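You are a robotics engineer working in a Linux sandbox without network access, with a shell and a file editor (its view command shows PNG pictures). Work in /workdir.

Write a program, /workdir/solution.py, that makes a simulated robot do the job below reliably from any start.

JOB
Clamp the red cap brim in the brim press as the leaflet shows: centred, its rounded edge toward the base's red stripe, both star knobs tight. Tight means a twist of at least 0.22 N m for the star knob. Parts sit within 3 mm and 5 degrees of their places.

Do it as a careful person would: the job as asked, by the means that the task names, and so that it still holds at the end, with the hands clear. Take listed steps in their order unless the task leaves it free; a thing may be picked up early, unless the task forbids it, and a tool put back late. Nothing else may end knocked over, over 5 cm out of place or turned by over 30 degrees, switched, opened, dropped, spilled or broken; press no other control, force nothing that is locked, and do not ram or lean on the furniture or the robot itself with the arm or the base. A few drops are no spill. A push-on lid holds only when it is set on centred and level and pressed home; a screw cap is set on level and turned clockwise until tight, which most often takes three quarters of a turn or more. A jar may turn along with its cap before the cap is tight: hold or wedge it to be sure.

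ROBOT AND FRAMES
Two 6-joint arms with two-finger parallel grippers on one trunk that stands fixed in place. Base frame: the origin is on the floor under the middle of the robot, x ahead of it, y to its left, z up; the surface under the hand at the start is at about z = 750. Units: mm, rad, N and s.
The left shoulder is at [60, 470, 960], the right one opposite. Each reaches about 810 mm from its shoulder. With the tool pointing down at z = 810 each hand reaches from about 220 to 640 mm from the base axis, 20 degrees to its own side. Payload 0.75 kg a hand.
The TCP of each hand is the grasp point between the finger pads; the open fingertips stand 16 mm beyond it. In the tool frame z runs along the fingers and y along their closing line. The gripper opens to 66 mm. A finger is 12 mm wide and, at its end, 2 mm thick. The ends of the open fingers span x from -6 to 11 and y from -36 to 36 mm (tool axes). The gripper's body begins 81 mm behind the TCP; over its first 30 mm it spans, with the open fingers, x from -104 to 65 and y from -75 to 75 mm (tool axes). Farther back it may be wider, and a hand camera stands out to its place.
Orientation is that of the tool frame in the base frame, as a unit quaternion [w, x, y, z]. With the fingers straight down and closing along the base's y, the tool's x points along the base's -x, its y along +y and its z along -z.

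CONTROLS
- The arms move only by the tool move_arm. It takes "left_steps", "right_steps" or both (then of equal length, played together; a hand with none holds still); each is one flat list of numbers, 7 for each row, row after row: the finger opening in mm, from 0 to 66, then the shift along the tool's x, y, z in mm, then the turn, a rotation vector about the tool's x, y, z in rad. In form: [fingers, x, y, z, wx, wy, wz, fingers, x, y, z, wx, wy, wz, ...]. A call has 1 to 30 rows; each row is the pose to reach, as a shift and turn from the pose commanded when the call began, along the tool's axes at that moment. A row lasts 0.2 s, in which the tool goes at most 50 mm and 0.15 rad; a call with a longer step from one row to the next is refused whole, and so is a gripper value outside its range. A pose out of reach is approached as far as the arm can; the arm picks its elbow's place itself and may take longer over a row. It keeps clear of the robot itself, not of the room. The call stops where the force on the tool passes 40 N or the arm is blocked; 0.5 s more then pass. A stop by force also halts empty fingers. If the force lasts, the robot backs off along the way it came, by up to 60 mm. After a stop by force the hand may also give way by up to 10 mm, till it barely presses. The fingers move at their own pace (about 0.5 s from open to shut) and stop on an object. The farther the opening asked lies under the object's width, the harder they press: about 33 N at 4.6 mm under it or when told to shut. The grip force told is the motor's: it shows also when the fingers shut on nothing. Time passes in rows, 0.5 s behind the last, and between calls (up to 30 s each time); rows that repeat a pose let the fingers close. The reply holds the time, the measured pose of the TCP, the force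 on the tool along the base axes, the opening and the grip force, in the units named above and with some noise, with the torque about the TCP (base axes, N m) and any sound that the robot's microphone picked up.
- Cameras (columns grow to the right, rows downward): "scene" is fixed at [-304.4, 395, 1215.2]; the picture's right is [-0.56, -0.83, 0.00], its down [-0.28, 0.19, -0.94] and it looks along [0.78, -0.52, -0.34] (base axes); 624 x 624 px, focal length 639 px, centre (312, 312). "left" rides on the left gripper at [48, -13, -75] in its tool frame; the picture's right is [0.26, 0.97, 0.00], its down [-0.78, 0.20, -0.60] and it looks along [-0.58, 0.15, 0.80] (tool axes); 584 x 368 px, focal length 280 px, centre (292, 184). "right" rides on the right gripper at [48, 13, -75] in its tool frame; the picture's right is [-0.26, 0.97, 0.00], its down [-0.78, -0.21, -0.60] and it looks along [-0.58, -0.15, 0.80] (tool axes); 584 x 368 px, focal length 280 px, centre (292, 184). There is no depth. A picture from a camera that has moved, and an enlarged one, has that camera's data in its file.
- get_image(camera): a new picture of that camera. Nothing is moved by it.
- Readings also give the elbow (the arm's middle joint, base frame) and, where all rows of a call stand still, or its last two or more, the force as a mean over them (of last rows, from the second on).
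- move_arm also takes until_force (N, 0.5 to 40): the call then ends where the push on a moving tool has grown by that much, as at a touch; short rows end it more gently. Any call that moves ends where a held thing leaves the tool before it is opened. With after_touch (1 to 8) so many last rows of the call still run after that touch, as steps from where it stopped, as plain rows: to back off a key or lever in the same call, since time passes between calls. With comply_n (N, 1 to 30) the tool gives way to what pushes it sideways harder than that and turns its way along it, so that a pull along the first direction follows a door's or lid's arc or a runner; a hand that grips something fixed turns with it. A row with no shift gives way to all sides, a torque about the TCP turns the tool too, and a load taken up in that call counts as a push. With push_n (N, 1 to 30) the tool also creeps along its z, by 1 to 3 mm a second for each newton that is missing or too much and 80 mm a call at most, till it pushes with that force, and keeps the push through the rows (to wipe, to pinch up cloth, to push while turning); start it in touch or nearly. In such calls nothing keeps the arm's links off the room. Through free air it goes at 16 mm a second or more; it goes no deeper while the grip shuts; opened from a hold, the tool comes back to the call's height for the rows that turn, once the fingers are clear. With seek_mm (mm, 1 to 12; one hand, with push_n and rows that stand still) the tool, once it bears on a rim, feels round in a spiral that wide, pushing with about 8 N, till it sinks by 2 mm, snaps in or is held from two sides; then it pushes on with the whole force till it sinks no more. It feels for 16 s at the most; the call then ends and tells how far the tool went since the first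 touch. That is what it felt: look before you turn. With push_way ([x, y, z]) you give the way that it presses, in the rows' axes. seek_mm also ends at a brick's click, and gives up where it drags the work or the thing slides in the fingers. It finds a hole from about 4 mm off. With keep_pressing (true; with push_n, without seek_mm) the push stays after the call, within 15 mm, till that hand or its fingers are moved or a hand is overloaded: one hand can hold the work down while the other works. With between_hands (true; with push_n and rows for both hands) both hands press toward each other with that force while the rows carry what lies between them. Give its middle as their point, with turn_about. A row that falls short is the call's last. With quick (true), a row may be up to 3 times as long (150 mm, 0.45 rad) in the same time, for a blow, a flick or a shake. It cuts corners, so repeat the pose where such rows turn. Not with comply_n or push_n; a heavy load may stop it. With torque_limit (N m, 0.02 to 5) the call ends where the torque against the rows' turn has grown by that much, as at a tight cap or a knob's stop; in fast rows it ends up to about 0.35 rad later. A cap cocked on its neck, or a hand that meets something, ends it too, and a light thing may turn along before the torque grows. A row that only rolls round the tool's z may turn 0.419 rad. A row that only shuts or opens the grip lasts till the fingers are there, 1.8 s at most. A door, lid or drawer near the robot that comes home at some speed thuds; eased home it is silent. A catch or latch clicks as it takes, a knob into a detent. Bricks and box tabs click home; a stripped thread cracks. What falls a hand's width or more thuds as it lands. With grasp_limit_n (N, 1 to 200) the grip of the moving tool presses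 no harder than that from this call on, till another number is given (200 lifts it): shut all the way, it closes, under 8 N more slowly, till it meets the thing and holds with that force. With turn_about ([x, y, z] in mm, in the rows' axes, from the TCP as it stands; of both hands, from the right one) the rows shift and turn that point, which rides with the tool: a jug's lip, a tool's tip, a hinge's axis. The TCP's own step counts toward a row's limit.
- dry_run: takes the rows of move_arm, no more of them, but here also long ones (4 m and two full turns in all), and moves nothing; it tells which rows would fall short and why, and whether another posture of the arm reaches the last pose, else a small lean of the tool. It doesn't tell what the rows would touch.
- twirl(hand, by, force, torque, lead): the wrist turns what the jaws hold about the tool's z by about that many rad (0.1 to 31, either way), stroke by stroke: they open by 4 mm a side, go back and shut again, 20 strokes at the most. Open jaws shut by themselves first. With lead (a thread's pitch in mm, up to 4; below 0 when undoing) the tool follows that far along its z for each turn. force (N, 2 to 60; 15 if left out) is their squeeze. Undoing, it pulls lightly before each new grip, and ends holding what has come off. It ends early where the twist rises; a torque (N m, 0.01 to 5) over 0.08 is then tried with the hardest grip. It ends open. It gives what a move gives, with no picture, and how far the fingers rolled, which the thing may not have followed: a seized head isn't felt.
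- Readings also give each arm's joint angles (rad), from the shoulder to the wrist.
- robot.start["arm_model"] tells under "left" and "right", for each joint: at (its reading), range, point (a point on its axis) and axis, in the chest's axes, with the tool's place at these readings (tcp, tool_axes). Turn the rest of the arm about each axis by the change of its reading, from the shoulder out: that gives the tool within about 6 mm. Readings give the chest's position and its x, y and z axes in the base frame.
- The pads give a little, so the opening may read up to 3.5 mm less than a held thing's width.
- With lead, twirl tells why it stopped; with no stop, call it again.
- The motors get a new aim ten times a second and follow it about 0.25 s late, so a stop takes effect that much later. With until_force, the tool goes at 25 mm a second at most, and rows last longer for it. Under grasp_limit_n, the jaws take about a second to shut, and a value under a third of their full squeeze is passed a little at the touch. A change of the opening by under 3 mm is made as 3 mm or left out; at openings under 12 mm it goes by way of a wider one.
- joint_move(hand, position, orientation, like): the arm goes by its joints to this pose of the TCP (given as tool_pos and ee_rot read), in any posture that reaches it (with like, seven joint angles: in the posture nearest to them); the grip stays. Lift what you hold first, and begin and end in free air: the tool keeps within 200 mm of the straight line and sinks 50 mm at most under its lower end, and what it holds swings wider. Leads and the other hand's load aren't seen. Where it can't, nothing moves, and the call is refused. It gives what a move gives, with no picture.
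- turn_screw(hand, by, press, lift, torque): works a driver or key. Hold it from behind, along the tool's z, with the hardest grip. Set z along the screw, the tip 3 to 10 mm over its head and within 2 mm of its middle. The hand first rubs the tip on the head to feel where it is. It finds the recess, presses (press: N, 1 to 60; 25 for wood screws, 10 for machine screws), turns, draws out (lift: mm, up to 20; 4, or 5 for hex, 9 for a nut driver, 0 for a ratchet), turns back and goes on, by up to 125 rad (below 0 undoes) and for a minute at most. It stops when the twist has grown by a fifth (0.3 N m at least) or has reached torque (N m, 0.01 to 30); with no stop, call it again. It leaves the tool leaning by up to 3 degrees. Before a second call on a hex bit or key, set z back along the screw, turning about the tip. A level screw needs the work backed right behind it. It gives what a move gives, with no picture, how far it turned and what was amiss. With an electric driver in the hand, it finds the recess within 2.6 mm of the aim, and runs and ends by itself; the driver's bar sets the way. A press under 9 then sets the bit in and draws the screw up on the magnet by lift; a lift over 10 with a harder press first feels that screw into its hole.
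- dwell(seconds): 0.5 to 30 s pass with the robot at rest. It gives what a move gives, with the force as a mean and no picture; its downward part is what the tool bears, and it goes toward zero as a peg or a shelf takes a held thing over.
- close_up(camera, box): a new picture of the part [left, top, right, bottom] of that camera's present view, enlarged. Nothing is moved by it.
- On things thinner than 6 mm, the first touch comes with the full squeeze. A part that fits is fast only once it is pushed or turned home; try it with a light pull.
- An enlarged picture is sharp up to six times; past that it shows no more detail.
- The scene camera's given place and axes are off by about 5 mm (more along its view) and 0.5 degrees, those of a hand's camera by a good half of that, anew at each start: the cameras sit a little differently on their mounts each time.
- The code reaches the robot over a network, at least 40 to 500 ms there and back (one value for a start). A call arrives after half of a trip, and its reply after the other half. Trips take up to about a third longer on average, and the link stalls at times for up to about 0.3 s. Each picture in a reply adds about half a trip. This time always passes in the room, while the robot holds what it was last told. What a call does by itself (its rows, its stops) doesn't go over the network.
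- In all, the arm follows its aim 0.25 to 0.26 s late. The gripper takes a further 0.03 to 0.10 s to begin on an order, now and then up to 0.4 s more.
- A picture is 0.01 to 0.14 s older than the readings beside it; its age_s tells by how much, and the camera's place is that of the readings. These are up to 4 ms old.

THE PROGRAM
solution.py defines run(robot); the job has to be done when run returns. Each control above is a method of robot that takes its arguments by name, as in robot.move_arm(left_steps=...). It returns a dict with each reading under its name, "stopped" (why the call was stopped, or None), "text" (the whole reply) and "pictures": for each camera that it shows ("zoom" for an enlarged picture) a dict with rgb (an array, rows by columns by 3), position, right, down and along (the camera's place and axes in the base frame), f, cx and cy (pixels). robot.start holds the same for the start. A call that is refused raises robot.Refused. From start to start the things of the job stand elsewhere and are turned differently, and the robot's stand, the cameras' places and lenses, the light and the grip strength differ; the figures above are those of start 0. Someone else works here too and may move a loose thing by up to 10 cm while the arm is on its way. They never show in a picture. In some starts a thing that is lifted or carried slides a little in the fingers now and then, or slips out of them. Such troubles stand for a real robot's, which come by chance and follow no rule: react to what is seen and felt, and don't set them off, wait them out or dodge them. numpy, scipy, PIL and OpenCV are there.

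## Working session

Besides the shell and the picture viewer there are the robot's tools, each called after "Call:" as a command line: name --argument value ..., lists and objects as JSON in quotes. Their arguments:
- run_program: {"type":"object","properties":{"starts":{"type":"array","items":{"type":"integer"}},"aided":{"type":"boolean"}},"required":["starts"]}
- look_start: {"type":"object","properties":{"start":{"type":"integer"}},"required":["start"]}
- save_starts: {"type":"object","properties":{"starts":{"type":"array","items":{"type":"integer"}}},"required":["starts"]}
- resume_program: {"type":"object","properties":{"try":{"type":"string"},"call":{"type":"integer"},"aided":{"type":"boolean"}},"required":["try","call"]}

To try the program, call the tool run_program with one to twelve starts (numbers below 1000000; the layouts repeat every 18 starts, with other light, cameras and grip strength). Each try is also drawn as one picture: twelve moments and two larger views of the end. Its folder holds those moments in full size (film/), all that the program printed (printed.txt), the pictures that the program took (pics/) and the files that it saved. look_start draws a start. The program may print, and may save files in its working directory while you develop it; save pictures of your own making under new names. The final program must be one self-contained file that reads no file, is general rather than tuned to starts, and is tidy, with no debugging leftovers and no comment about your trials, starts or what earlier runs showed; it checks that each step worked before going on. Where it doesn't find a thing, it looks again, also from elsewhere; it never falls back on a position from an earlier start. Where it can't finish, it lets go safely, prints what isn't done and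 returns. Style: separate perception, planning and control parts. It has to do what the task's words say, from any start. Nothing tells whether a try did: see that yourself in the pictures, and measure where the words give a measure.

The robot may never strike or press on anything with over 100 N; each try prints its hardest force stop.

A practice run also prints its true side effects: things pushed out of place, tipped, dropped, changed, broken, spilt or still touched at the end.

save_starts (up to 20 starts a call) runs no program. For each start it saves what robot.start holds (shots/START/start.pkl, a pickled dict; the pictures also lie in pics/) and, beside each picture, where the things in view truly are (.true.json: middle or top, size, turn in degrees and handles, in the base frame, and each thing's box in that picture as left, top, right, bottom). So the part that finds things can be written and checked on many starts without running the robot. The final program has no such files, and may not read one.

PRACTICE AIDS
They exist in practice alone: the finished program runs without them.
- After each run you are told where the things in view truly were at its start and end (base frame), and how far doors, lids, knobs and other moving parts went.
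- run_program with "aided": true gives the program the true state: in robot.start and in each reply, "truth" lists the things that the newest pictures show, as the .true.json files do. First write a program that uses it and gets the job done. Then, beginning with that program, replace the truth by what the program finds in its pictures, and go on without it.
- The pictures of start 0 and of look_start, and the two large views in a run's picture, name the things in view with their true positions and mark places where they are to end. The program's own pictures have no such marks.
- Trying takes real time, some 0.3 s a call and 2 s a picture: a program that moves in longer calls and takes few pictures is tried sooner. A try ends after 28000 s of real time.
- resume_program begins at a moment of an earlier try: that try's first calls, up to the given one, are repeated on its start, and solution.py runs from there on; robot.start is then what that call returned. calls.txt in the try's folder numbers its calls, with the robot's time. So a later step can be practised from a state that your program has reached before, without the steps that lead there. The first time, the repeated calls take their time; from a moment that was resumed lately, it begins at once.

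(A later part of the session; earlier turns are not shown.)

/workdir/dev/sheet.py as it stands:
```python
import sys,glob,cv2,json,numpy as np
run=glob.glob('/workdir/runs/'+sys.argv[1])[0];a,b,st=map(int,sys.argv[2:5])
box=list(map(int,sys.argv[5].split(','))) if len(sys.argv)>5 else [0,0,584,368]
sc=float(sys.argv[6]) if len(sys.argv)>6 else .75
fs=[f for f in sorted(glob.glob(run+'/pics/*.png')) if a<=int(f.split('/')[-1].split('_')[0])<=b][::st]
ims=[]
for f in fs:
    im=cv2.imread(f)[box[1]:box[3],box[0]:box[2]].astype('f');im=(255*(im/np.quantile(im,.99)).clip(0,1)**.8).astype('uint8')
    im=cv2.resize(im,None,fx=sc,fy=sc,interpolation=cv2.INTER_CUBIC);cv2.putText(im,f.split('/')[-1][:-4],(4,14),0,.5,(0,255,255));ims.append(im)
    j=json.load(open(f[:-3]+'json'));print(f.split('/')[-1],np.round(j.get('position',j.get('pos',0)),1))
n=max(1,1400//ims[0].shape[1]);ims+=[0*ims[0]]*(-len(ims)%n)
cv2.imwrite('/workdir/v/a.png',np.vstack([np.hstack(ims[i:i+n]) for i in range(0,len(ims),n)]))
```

View /workdir/runs/037_start295/film.png

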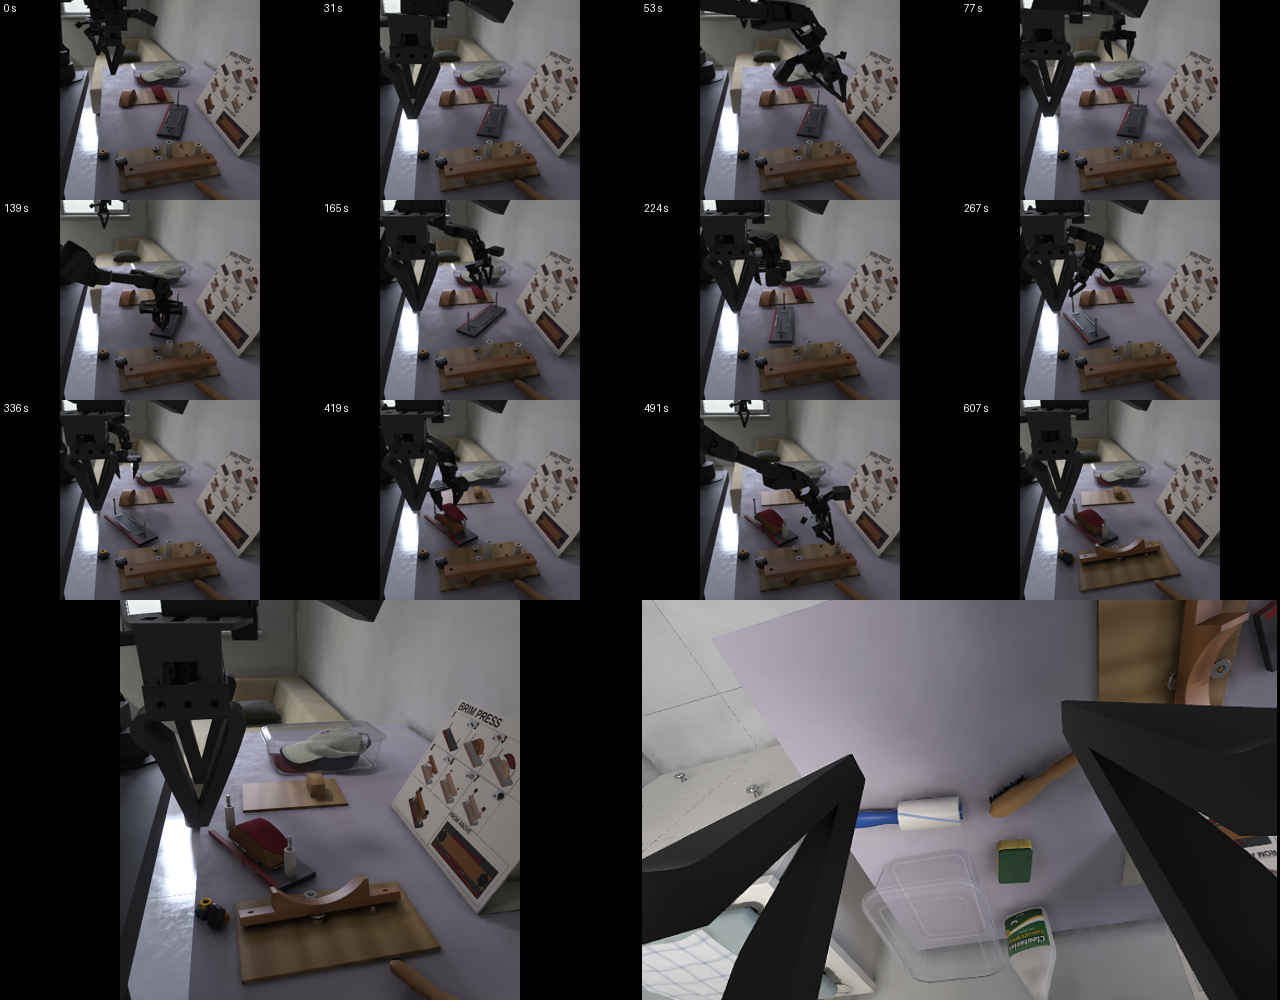

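```bash
cd /workdir; python dev/sheet.py 037_start295 273 302 1 0,0,584,368 0.79 | wc -l; cp v/a.png v/b.png; python dev/sheet.py 037_start320 236 345 1 60,0,524,330 0.37 | wc -l
```

```text
10
46
```

View /workdir/v/b.png

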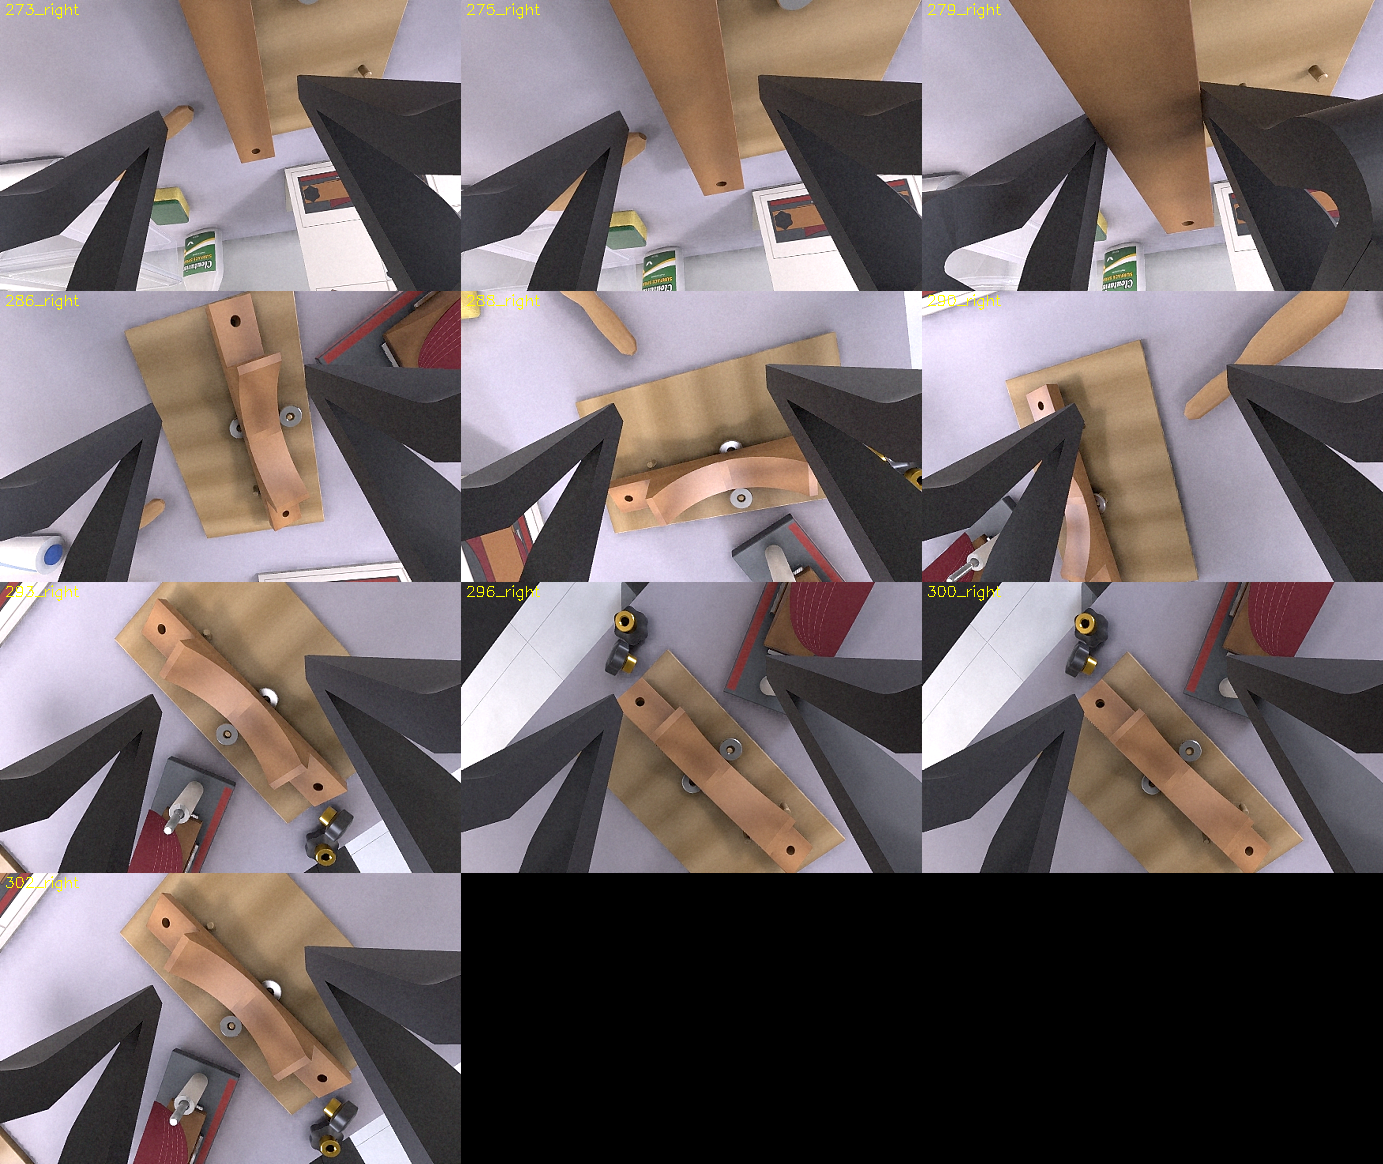

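View /workdir/v/a.png

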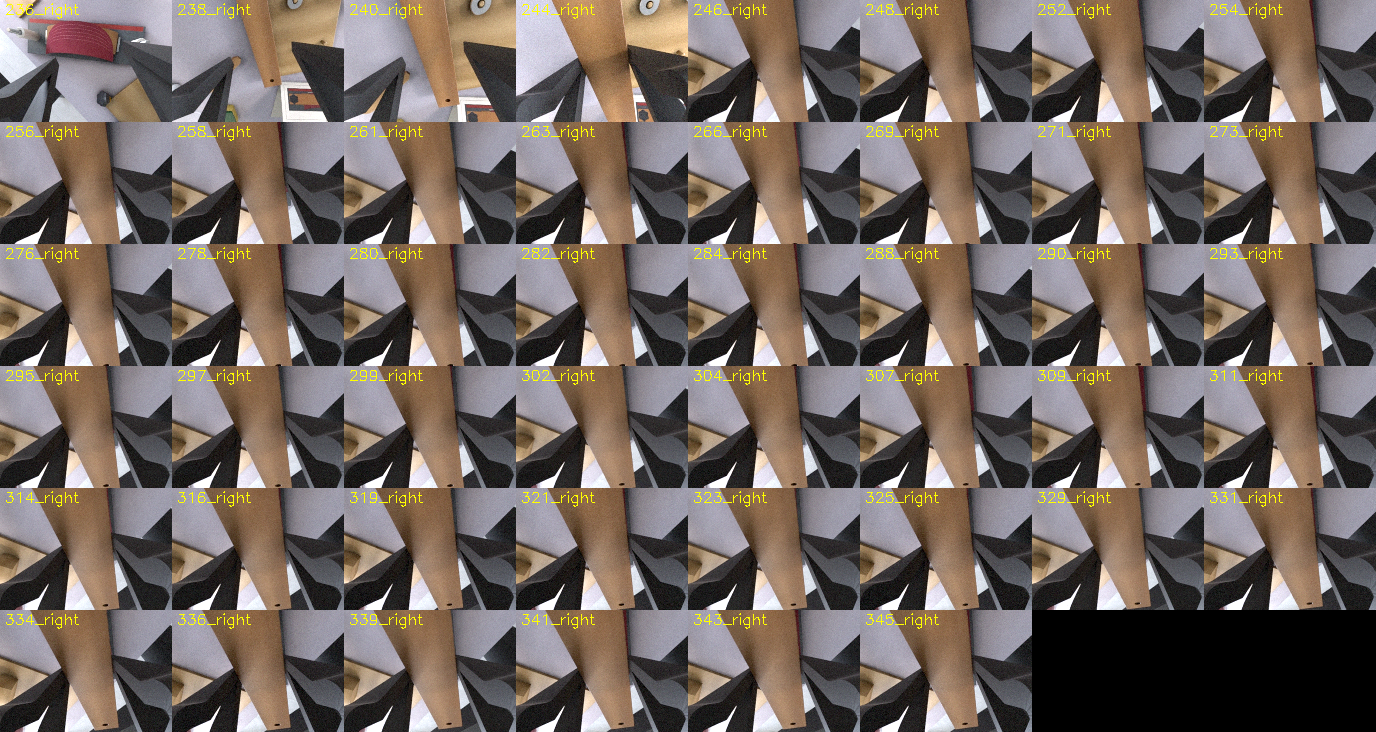

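```bash
cd /workdir && ls && wc -l src/*.py && ls runs | tail -5 && ls runs/037* | head -30
```

```text
build.py
dev
final_v1.py
final_v2.py
final_v3.py
mont.py
pics
runs
shots
solution.py
src
src_bak_ctx10
src_bak_ctx11
src_bak_ctx12
src_bak_ctx4
src_bak_ctx6
src_bak_ctx8
src_bak_ctx9
start0
v
    43 src/00_head.py
   183 src/10_geometry.py
   131 src/20_shapes.py
   122 src/25_kinds.py
    51 src/28_colour.py
   386 src/30_vision.py
   201 src/35_world.py
   390 src/40_eyes.py
   458 src/50_planning.py
   144 src/60_control.py
   496 src/65_skills.py
   255 src/70_job.py
  2860 total
037_start299
037_start302
037_start303
037_start314
037_start320
runs/037_start290:
calls.txt
film
film.png
pics
printed.txt
solution.py

runs/037_start291:
calls.txt
film
film.png
pics
printed.txt
solution.py

runs/037_start292:
calls.txt
film
film.png
pics
printed.txt
solution.py

runs/037_start295:
calls.txt
film
film.png
pics
printed.txt
```

```bash
cd /workdir && cat src/50_planning.py
```

```text
# ======================================================================================
# Planning: what is in the way, and how the arms get past it
# ======================================================================================

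def finger_points(*openings):
    """Points along the fingers' long edges and faces."""
    levels = np.array(FINGER_TIP + FINGER_ROOT)[::-1]
    z = np.array([16, 12, 7, 1, -6, -15, -25, -36, -50, -66])
    back, front, inner, outer = (np.interp(z, levels[:, 0], column) for column in levels.T[1:])
    edges = [(back, inner), (front, inner), (back, outer), (front, outer), ((back + front) / 2, outer)]
    return np.vstack([np.c_[x, side * (y + opening / 2), z][:10 if i == 0 else 2]
                      for i, opening in enumerate(openings) for x, y in edges for side in (1, -1)])


# Centres of 12 mm balls that fill out the near side of the gripper's body and its cameras.
BODY_POINTS = np.array([(x, y, -93) for x in np.linspace(-92, 53, 8) for y in np.linspace(-63, 63, 7)]
                       + [(x, y, z) for x, z in ((-120, -125), (-120, -150), (55, -125)) for y in (-25, 0, 25)]
                       + [(0, y, z) for y in (-45, 45) for z in (-130, -170, -210)]
                       + [(50, y, -77) for y in (-22, 0, 22)])


class Terrain:
    """The heights of all that stands on the table. Where it was not seen to be bare, it counts as cluttered."""

    CLUTTER = 90.0
    MARGINS = ((0, 12), (2, 16), (4, 22), (8, 30), (16, 36), (28, 44))   # of fingers and of BODY_POINTS

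    def __init__(self, world, known, edge, without=None):
        self.heights = np.full(TABLE_GRID.shape, TABLE, np.float32)
        for thing in world.things:
            if thing is not without and thing.parent not in HANDS:
                points = carry(world.pose(thing), thing.kind.cloud)
                np.maximum.at(self.heights, TABLE_GRID.index(points), points[:, 2].astype(np.float32))
        self.heights = cv2.morphologyEx(self.heights, cv2.MORPH_CLOSE, np.ones((3, 3), np.uint8))
        x = TABLE_GRID.point(*np.indices(known.shape))[..., 0]
        cluttered = ~known & ((x < STAND_FRONT) | (x > edge + 16))
        self.heights[cluttered] = np.maximum(self.heights[cluttered], TABLE + self.CLUTTER)
        self.known, self.maps = known, {}

    def grown(self, margin):
        if margin not in self.maps:
            self.maps[margin] = cv2.dilate(self.heights, disc(margin / TABLE_GRID.cell)) + margin - 1.5
        return self.maps[margin]

    def room(self, tools, near_points):
        """How many of the margins the gripper keeps at each pose; `near_points` ride with the tool."""
        if len(tools) > 1000:
            return np.concatenate([self.room(part, near_points) for part in np.array_split(tools, 4)])
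        tools, kept = tools.astype(np.float32), True
        for points, margins in zip((near_points, BODY_POINTS), zip(*self.MARGINS)):
            points = carry(tools, points.astype(np.float32))
            cells = np.ravel_multi_index(TABLE_GRID.index(points), TABLE_GRID.shape)
            kept = kept & np.array([(points[..., 2] > self.grown(m).ravel()[cells]).all(-1) for m in margins])
        return kept.sum(0)

    @cached_property
    def free_radius(self):
        """How far each cell lies from the nearest step in height."""
        steps = cv2.morphologyEx(self.heights, cv2.MORPH_GRADIENT, np.ones((3, 3), np.uint8)) > 1.5
        flat = self.known & ~steps & (self.heights < TABLE + BOARD_TOP + 2)
        return ndimage.distance_transform_edt(flat) * TABLE_GRID.cell


class Reach:
    """What one arm can reach, and by which way."""

    def __init__(self, world, hand):
        self.world, self.hand, self.model = world, hand, world.arms[hand]

    @property
    def shoulder(self):
        return carry(self.world.stand(self.hand), self.model.shoulder[None])[0]

    def strain(self, tools):
        """What each tool pose costs the arm: little in mid range, infinite beyond it."""
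        q = self.world.joints_for(self.hand, tools)
        bends = q[..., [2, 4]]
        fine = ((q > self.model.low + 0.12) & (q < self.model.high - 0.12)).all(-1) & (bends > 0.28).all(-1)
        return np.where(fine, 16 * (np.maximum(0.62 - bends, 0) ** 2).sum(-1) + 0.08 * q[..., 5] ** 2, np.inf)

    def raised(self, tool, heights):
        """The pose raised by each height, and drawn in where the arm is too short for that."""
        tools = shift(z=heights) @ tool
        wrist = carry(tools, np.array([[0, 0, -self.model.lengths[2]]]))[..., 0, :] - self.shoulder
        longest = max(0.975 * self.model.lengths[:2].sum(), norm(wrist[0]))
        excess = np.maximum(norm(wrist[:, :2]) - np.sqrt(np.maximum(longest ** 2 - wrist[:, 2] ** 2, 0)), 0)
        return shift(*(-excess[:, None] * unit(wrist[:, :2])).T) @ tools

    def backed(self, tool, distance, terrain, near_points):
        """The pose drawn back along the fingers, or raised where there is no room or reach for that."""
        way = tool @ shift(z=-np.linspace(0, distance, 12))
        room = terrain.room(way, near_points)
        if np.isfinite(self.strain(way[-1])) and room[-1] >= 3 and room.min() >= np.clip(room[0], 2, 4):
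            return way[-1]
        return self.raised(tool, np.array([0, distance]))[1]

    def line(self, start, end):
        """Joint readings that take the tool straight from one pose to another."""
        twist = offset(start, end)
        shares = np.linspace(0, 1, 2 + int(norm(twist[:3]) / 12))[1:, None]
        return self.checked(self.world.joints_for(self.hand, start @ nudge(shares * twist)))

    def checked(self, path):
        if not ((path > self.model.low + 0.03) & (path < self.model.high - 0.03)).all():
            raise Trouble(f"the way leads out of the {self.hand} arm's reach")
        return path

    def route(self, goal, terrain, near_points):
        """Joint readings up, across and down to a tool pose, as low as leaves good room."""
        ends, options = (self.world.pose(self.hand), goal), []
        for level in min(end[2, 3] for end in ends) + np.array([0, 25, 50, 75, 100, 130, 160, 200, 250]):
            lifts = [self.raised(end, np.linspace(0, max(level - end[2, 3], 0), 5)) for end in ends]
            up, down = self.world.joints_for(self.hand, np.array(lifts))
            path = np.vstack([up[1:], down[::-1]])
            if ((path > self.model.low + 0.03) & (path < self.model.high - 0.03)).all():
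                across = self.world.tool(self.hand, np.linspace(up[-1], down[-1], 60))
                options.append((terrain.room(across, near_points).min(), -level, path))
        room, _, path = max(options, key=lambda option: option[:2], default=(0, 0, None))
        if room < 3:
            raise Trouble(f"the {self.hand} arm finds no clear way")
        return path

    def viewpoints(self, view, points, need, count, terrain=None):
        """Tool poses whose pictures, masked like `view`, cover the points according to need."""
        x, y, z, yaw, lean = (a.ravel() for a in np.meshgrid(
            np.arange(240, 530, 70), self.shoulder[1] - np.sign(self.shoulder[1]) * np.arange(0, 560, 60),
            [TABLE + 260] + [TABLE + 170] * (terrain is not None), np.arange(12) * WHOLE / 12, [-0.5, -0.25, 0, 0.3]))
        tools = shift(x, y, z) @ tool_down(yaw, lean)
        tools = tools[self.strain(tools) < 0.7]
        if terrain:
            tools = tools[terrain.room(tools, finger_points(WIDE_OPEN)) == len(terrain.MARGINS)]
        shown = np.vstack([view.shows(carry(part, points), 250 if terrain else 400).astype(np.float32)
                           for part in np.array_split(inv(tools @ self.world.mount(self.hand)), 20)])
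        chosen = []
        for _ in range(count):
            best = np.argmax(shown @ need)
            chosen.append(tools[best])
            need = need * (1 - 0.5 * shown[best])
            shown[norm(tools[:, :3, 3] - tools[best, :3, 3]) < 80] *= 0.7
            shown[best] = 0
        return chosen


# ======================================================================================
# Planning: grasps, and places to change them
# ======================================================================================

@dataclass(eq=False)
class Seat:
    """A place for a thing: its pose in `parent`, and heights above that pose."""
    kind: Kind
    local: np.ndarray
    entry: float = 0.0      # where it may first touch on the way down
    drop: float = 1.0       # where it is let go
    parent: Thing = None
    thing: Thing = None     # what sits there
    done: bool = False

    @property
    def on_stud(self):
        return self.parent is not None and self.kind not in (LOWER, BRIM)

    def probes(self):
        """The seat, then places on a spiral round it at which to feel for its mouth."""
        count = np.arange({BRIM: 3, WASHER: 8}.get(self.kind, 18) if self.parent else 3)
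        radius = 0.85 * np.sqrt(count) * (len(count) > 3)
        along, across = (1.4, 0.7) if self.kind.grip.spins == 2 else (1, 1)
        steps = shift(along * radius * np.cos(2.4 * count), across * radius * np.sin(2.4 * count))
        return [replace(self, local=self.local @ step) for step in steps @ turn_z(0.003 * radius * np.sin(1.7 * count))]


class Errand:
    """The cheapest way to get a thing to its seat, putting it down for a new grasp where need be."""

    ROOM_COSTS = np.array([np.inf, 5, 2, 0.7, 0, 0, 0])
    RISE, LIFTS = 25.0, (0, 2, 4, 7)
    TIP = 1.15              # rad by which a mould is rolled to pass its balance

    def __init__(self, world, reaches, terrain, thing, seat):
        self.world, self.reaches, self.terrain, self.thing, self.seat = world, reaches, terrain, thing, seat
        self.kind, self.grip = thing.kind, thing.kind.grip
        self.fingers = finger_points(self.grip.opening, self.grip.width + 6)

    def costs(self, poses, holds, rise, most_slant=0.16):
        """For each hand, pose, twin and hold, the cost of having the tool there and `rise` above."""
        local = (self.kind.twins[:, None] @ holds).reshape(-1, 4, 4)
        down, slant = -poses[:, 2, :3] @ local[:, :3, 2].T, np.abs(poses[:, 2, :3] @ local[:, :3, 1].T)
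        i, j = np.nonzero((down > 0.55) & (slant < np.maximum(slant.min(1, keepdims=True) + 0.05, most_slant)))
        tools = poses[i] @ local[j]
        cost = np.array([np.maximum(reach.strain(tools), reach.strain(shift(z=rise) @ tools))
                         for reach in self.reaches.values()]) + 3 * np.arccos(np.minimum(down[i, j], 1)) ** 2
        reached = np.isfinite(cost).any(0)
        cost[:, reached] += self.ROOM_COSTS[self.terrain.room(tools[reached], self.fingers)]
        out = np.full((len(HANDS),) + down.shape, np.inf)
        out[:, i, j] = cost + 6 * slant[i, j]
        return out.reshape(len(HANDS), len(poses), -1, len(holds))

    def seat_costs(self, seat, holds):
        """As `costs`, at a seat. A knob goes on its stud only when held along the tool's axis."""
        T = shift(z=seat.drop + 1) @ self.world.pose(seat.parent) @ seat.local
        cost = self.costs(T[None], holds, max(seat.entry - seat.drop, 0) + self.RISE)[:, 0]
        if self.kind is KNOB and seat.parent:
            star = carry(inv(holds), np.array([[0, 0, self.grip.station]]))[:, 0]
            cost[..., (holds[:, 2, 2] > -np.cos(0.1)) | (np.abs(star[:, 0]) > 2.5)] = np.inf
        return cost

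    @cached_property
    def stopovers(self):
        """Resting poses on free, flat places. Beyond the boards, clear things could stand unseen."""
        grid, free = TABLE_GRID, self.terrain.free_radius.copy()
        cells = grid.point(*np.indices(grid.shape))
        free[np.min([norm(cells - reach.shoulder[:2]) for reach in self.reaches.values()], 0) > 600] = 0
        sides = [self.world.all(board)[0].local[1, 3] for board in (BRIM_BOARD, CLAMP_BOARD)]
        free[(cells[..., 1] < min(sides) - 70) | (cells[..., 1] > max(sides) + 70)] = 0
        poses = []
        while len(poses) < 400 and free.max() > 32:
            best = np.unravel_index(np.argmax(np.minimum(free, 60) - np.abs(cells[..., 1] - self.midway) / 10
                                              - 100 * (free <= 32)), grid.shape)
            free[norm(cells - cells[best]) < 45] = 0
            for roll, period in self.kind.rests[:{KNOB: 3, SLEEVE: 2}.get(self.kind, 1)]:
                yaws = np.arange(0, period - 0.01, WHOLE / 12) if roll or self.grip.spins < 3 else np.zeros(1)
                poses += list(self.kind.resting(roll, yaws, *cells[best], self.terrain.heights[best]))
        poses = np.reshape(poses, (-1, 4, 4))
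        return poses[self.terrain.free_radius[grid.index(carry(poses, self.kind.surface[0]))].min(1) > 10]

    @property
    def midway(self):
        return self.world.pose(self.seat.parent)[1, 3]

    @cached_property
    def tables(self):
        """The cost of each hand and hold at each stopover, and the cost of going on from each."""
        holds, fees = self.grip.holds
        at = self.costs(shift(z=1) @ self.stopovers, holds, self.RISE).min(2)
        togo = self.seat_costs(self.seat, holds).min(1)
        bother = self.grip.bother + 2 * (self.kind is WASHER) * (self.stopovers[:, 2, 3] < TABLE + 4)   # grey on grey
        for _ in range(2):
            onward = (at + (togo + fees)[:, None]).min((0, 2)) + bother
            togo = np.minimum(togo, (at + onward[:, None]).min(1, initial=np.inf))
        return togo, onward

    def grasp(self, shunned=()):
        """The hand, and the tool's pose in the thing's axes, with which to take it up; None if it is hemmed in."""
        holds, fees = self.grip.holds
        T = self.world.pose(self.thing)
        level = turn_z(np.arctan2(-T[2, 0], T[2, 1]) * (self.grip.spins > 2 and abs(T[2, 2]) < 0.95))
        points = carry(T, self.kind.surface[0])
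        sunk = np.clip(self.terrain.heights[TABLE_GRID.index(points)].min() - points[:, 2].min(), 0, 5)
        here = self.costs((shift(z=sunk) @ T @ level)[None], holds, self.RISE, 0.5)[:, 0] + fees
        if np.isinf(here.min()):
            return None
        local = level @ self.kind.twins[:, None] @ holds
        for tool in shunned:
            here += 3 * (norm(offset(tool, T @ local.reshape(-1, 4, 4)) / np.repeat([25, 0.4], 3)) < 1
                         ).reshape(local.shape[:2])
        total = here + self.seat_costs(self.seat, holds).min(1)[:, None]
        if total.min() > here.min() + self.grip.bother + 1:
            total = here + self.tables[0][:, None]
        if np.isinf(total.min()):
            raise Trouble(f"no hand can bring the {self.kind.name} to its place")
        hand, twin, hold = np.unravel_index(total.argmin(), total.shape)
        return HANDS[hand], local[twin, hold]

    def effort(self, tools, fingers):
        """For each hand, the cost of having the tool at these poses."""
        room = self.terrain.room(tools.reshape(-1, 4, 4), fingers).reshape(tools.shape[:-2])
        return np.array([np.maximum(reach.strain(tools), reach.strain(shift(z=self.RISE) @ tools))
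                         for reach in self.reaches.values()]) + self.ROOM_COSTS[room]

    def rollover(self):
        """For a mould that has fallen over: a hand, a hold, the opening, and the pose from which it tips back."""
        T = self.world.pose(self.thing)
        roll = np.copysign(HALF if T[2, 2] < -0.7 else QUARTER, T[2, 1])
        section = carry(turn_x(roll), self.kind.cloud[np.abs(self.kind.cloud[:, 0]) < 6])
        (_, left, _), (_, right, top) = section.min(0), section.max(0)
        yaw, tilt = (a.ravel() for a in np.meshgrid((0, HALF), np.linspace(-0.5, 0.5, 5)))
        holds = turn_x(-roll) @ shift(0, (left + right) / 2, top) @ tool_down(yaw, tilt) @ shift(-3, 0, -6)
        opening = min(right - left + 36, WIDE_OPEN)
        tipped = self.kind.twins @ self.kind.resting(roll - np.copysign(self.TIP, roll), 0, 0, 0, np.c_[[1, 7, 18]])
        poses = self.stopovers[:, None, None] @ tipped
        cost = self.effort(poses[..., None, :, :] @ holds, finger_points(opening))
        cost += np.minimum(self.tables[1], 100)[:, None, None, None] + tipped[..., 2, 3, None]
        cost = cost.reshape(len(HANDS), -1, len(holds)) + self.effort(T @ holds, finger_points(opening))[:, None]
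        if np.isinf(cost.min(initial=np.inf)):
            raise Trouble(f"no hand can turn the {self.kind.name} upright")
        hand, place, hold = np.unravel_index((cost + 3 * tilt ** 2).argmin(), cost.shape)
        return HANDS[hand], holds[hold], opening, poses.reshape(-1, 4, 4)[place]

    def pinch(self):
        """For a thing that is hemmed in: a hand, a hold that leans sideways to clear the obstacle, and the way out."""
        T, rolls = self.world.pose(self.thing), np.array([-0.45, -0.35, -0.25, 0.25, 0.35, 0.45])
        yaw, roll, tilt = (a.ravel() for a in np.meshgrid(np.arange(2) * HALF, rolls, np.linspace(-0.5, 0.5, 7)))
        local = shift(z=self.grip.station) @ turn_x(roll) @ tool_down(yaw, tilt) @ shift(-3, 0, -6)
        cost = self.effort(T @ local, self.fingers) + 10 * roll ** 2 + 3 * tilt ** 2
        hand, best = np.unravel_index(cost.argmin(), cost.shape)
        if np.isinf(cost.min()):
            raise Trouble(f"no hand can take hold of the {self.kind.name}")
        return HANDS[hand], local[best], -np.sign(roll[best]) * self.RISE * unit(T[:2, 1])

    def destination(self, aside=False):
        """The seat or a stopover, so turned and with such a drop that the thing can be let go there as it is held."""
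        hand, holds = HANDS.index(self.thing.parent), inv(self.thing.local)[None]
        options = [(np.inf, None, 0)]
        for lift in self.LIFTS:
            if not aside and self.seat.drop + lift <= self.seat.entry - 2:
                seat = replace(self.seat, drop=self.seat.drop + lift)
                cost = self.seat_costs(seat, holds)[hand, :, 0] + lift
                options.append((cost.min(), seat, cost.argmin()))
        if min(option[0] for option in options) > self.grip.bother + 1 and len(self.stopovers):
            for lift in self.LIFTS:
                cost = self.costs(shift(z=1 + lift) @ self.stopovers, holds, self.RISE)[hand, :, :, 0]
                cost += np.minimum(self.tables[1], 100)[:, None] + lift
                best, twin = np.unravel_index(cost.argmin(), cost.shape)
                options.append((cost.min(), Seat(self.kind, self.stopovers[best], drop=1 + lift), twin))
        _, seat, twin = min(options, key=lambda option: option[0])
        return replace(seat, local=seat.local @ self.kind.twins[twin]) if seat else self.dump(hand)

    def dump(self, hand):
        """For a thing that lies badly in the fingers: a place close over a stopover, where it can fall flat."""
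        yaw, lean = (a.ravel() for a in np.meshgrid(np.arange(12) * WHOLE / 12, np.linspace(-0.5, 0.5, 5)))
        turns, held = tool_down(yaw, lean), self.thing.local
        points = np.vstack([self.fingers, carry(held, self.kind.surface[0][::4])])
        x, y, _ = self.kind.middle_at(turns @ held).T
        places = np.unique(self.kind.middle_at(self.stopovers)[:, :2].round(), axis=0)
        tools = (shift(*places.T, self.terrain.heights[TABLE_GRID.index(places)])[:, None]
                 @ shift(-x, -y, 3 - carry(turns, points)[..., 2].min(1)) @ turns)
        cost = self.effort(tools, points)[hand] + 3 * lean ** 2 - 6 * np.abs((turns @ held)[:, 2, 2])
        if np.isinf(cost.min(initial=np.inf)):
            raise Trouble(f"the {self.kind.name} cannot be set down as it is held")
        return Seat(self.kind, tools.reshape(-1, 4, 4)[cost.argmin()] @ held)


# ======================================================================================
# Planning: a place for the base
# ======================================================================================

class BasePlanner:
    """The base is too heavy to lift, but slides when drawn by a stud. States are (x, y, yaw)."""

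    UPRIGHT_REACH, DRAG_REACH = 560.0, 675.0   # from the shoulder, with the tool upright and leant
    GYRATION, STEP = 111.0, 12.0
    CELL = (10, 10, 0.07)                      # within which states count as the same
    MISSES = ((8, 0, 0), (-8, 0, 0), (0, 8, 0), (0, -8, 0))   # by which a drag may end off its aim
    HEIGHT, OPENING, LEAD = 42.0, 36.0, 25.0   # of the grip on the stud; how far the command runs ahead
    RIM = np.array([(x, y, 0) for x in np.linspace(-135, 135, 9) for y in (-42, 0, 42) if y or abs(x) == 135])

    def __init__(self, world, reaches, terrain, seats):
        self.world, self.reaches, self.terrain, self.seats = world, reaches, terrain, seats
        self.shoulders = np.array([reach.shoulder[:2] for reach in reaches.values()])
        bare = terrain.known & (terrain.heights < TABLE + 2)
        self.gap = (ndimage.distance_transform_edt(bare) - ndimage.distance_transform_edt(~bare)) * TABLE_GRID.cell

    @staticmethod
    def lever(states, x):
        return np.asarray(x)[..., None] * np.stack([np.cos(states[:, 2]), np.sin(states[:, 2])], -1)

    @classmethod
    def drawn(cls, states, stud, step):
        """The states after a stud was drawn by a short step."""
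        lever = cls.lever(states, stud)
        turn = (lever[:, 0] * step[:, 1] - lever[:, 1] * step[:, 0]) / (STUD_X ** 2 + cls.GYRATION ** 2)
        states = states + np.c_[lever + step, turn]
        return states - np.c_[cls.lever(states, stud), 0 * turn]

    def clearance(self, states):
        """How far the base keeps from other things and the table's edge; below 0 it juts over them."""
        return self.gap[TABLE_GRID.index(carry(shift(*states.T[:2]) @ turn_z(states[:, 2]), self.RIM))].min(1)

    def awkwardness(self, states):
        """How far the tools would have to lean at the seats, and how many things would change hands."""
        gap = self.clearance(states)
        total = np.maximum(25 - gap, 0) / 15 + np.maximum(-5 - gap, 0)
        backs = inv(shift(*states.T[:2]) @ turn_z(states[:, 2]))
        for thing in (thing for thing in self.world.things if thing.kind in (SLEEVE, KNOB) and not thing.parent):
            local = carry(backs, thing.kind.middle_at(thing.local)[None])[:, 0, :2]
            total += np.maximum(75 - norm(np.maximum(np.abs(local) - (130, 30), 0)), 0) / 15
        for seat in self.seats:
            ways = states[:, :2] + self.lever(states, seat.local[0, 3]) - self.shoulders[:, None]
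            along = np.abs((ways * self.lever(states, 1)).sum(-1)) if seat.kind.grip.spins < 3 else norm(ways)
            with np.errstate(invalid="ignore"):
                beyond = along - np.sqrt(self.UPRIGHT_REACH ** 2 - norm(ways) ** 2 + along ** 2 + 1e-6)
            beyond = np.nan_to_num(beyond, nan=500)
            cost = (np.maximum(beyond + 25, 0) / 25) ** 2 if seat.kind is KNOB else (np.maximum(beyond, 0) / 90) ** 2
            cost += 3 * np.maximum(beyond - (10 if seat.kind is KNOB else 110), 0)
            places = [self.world.pose(thing)[:2, 3] for thing in self.world.all(seat.kind)]
            own = norm(self.shoulders - np.mean(places, 0)).argmin()
            change = seat.kind.grip.bother if seat.kind.small else 30   # there is seldom room to put a large thing
            total += np.minimum(cost[own], cost[1 - own] + change)
        return total

    def fan_out(self, states, tightest):
        """All drags from these states that keep this clearance: whence, stud and shift, the state after, the cost."""
        index, stud, way = (a.ravel() for a in np.meshgrid(
            np.arange(len(states)), (-STUD_X, STUD_X), np.arange(24) * WHOLE / 24))
        states, cost, step = states[index], np.zeros(len(index)), self.STEP * np.c_[np.cos(way), np.sin(way)]
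        hands, found = np.ones((len(states), len(HANDS)), bool), []
        for count in range(1, 22):
            ways = (states[:, :2] + self.lever(states, stud))[:, None] - self.shoulders
            outward = (unit(ways) * unit(step)[:, None]).sum(-1)
            hands &= norm(ways) < self.DRAG_REACH - 40 * outward ** 2
            states = self.drawn(states, stud, step)
            gap = self.clearance(states)
            cost = cost + self.STEP / 200 + (np.maximum(22 - gap, 0) / 25) ** 2
            fine = (gap >= tightest) & hands.any(1)
            index, states, cost, stud, step, hands = (a[fine] for a in (index, states, cost, stud, step, hands))
            found += [(index, np.c_[stud, count * step], states, cost)] * (count > 2)
        return (np.concatenate(parts) for parts in zip(*found))

    def drags(self, start, fee):
        """First drags (stud's x, shift) of the best plans, each drag costing `fee`; None is to stay."""
        states, spent, firsts, tried = start[None], np.zeros(1), np.zeros((1, 3)), []
        tightest = min(self.clearance(states)[0] - 2, 8)
        plans = [(self.awkwardness(states), firsts)]
        for depth in range(7):
            index, drags, states, cost = self.fan_out(states, tightest)
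            spent, firsts = spent[index] + cost + fee, firsts[index] if depth else drags
            order = np.argsort(spent)
            cells, kept = np.unique(np.round(states[order] / self.CELL) @ (1e6, 1e3, 1), return_index=True)
            states, spent, firsts = (a[order[kept]] for a in (states, spent, firsts))
            totals = spent + np.mean([self.awkwardness(states + miss) for miss in self.MISSES], 0)
            plans.append((totals, firsts))
            hopeful = spent + fee < min(totals.min(initial=np.inf) for totals, _ in plans)
            order = np.flatnonzero(hopeful & ~np.isin(cells, tried))
            order = order[np.argsort(spent[order])[:1200]]
            states, spent, firsts, tried = states[order], spent[order], firsts[order], np.r_[tried, cells[order]]
        totals, firsts = (np.concatenate(parts) for parts in zip(*plans))
        order = np.argsort(totals)
        order = order[np.sort(np.unique(firsts[order], axis=0, return_index=True)[1])]
        return [(first[0], first[1:]) if first[0] else None for first in firsts[order[:40]]]

    def hold(self, base, stud, step):
        """The hand, and the tool's pose in the base's axes, that pushes the stud with a pad; or None."""
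        yaw, lean = (a.ravel() for a in np.meshgrid(np.arange(36) * WHOLE / 36, np.arange(-0.6, 0.61, 0.1)))
        local = shift(stud, 0, self.HEIGHT) @ tool_down(yaw, lean) @ shift(-2, 0, -4)
        tools = self.world.pose(base) @ local
        askew = np.arccos(np.minimum(np.abs(tools[:, :2, 1] @ unit(step)), 1))
        cost = np.where(askew < 0.8, 3 * askew ** 2 + 3 * lean ** 2, np.inf)
        for share in (0, 0.5, 1):
            cost += Errand.ROOM_COSTS[self.terrain.room(shift(*share * step) @ tools, finger_points(self.OPENING))]
        moves = (shift(), shift(z=75), shift(*(step + self.LEAD * unit(step))), shift(*step, 75))
        cost = cost + [np.max([reach.strain(move @ tools) for move in moves], 0) for reach in self.reaches.values()]
        hand, best = np.unravel_index(cost.argmin(), cost.shape)
        return (HANDS[hand], local[best]) if np.isfinite(cost.min()) else None

    def next_drag(self, base, fee):
        """The hand, hold, stud and shift of the best drag that can be done; None if it had best stay."""
        for drag in self.drags(state_of(self.world.pose(base)), fee):
            if drag is None:
                break
            if hold := self.hold(base, *drag):
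                return *hold, *drag
        return None


def state_of(T):
    return np.r_[T[:2, 3], heading(T[:3, 0])]
```

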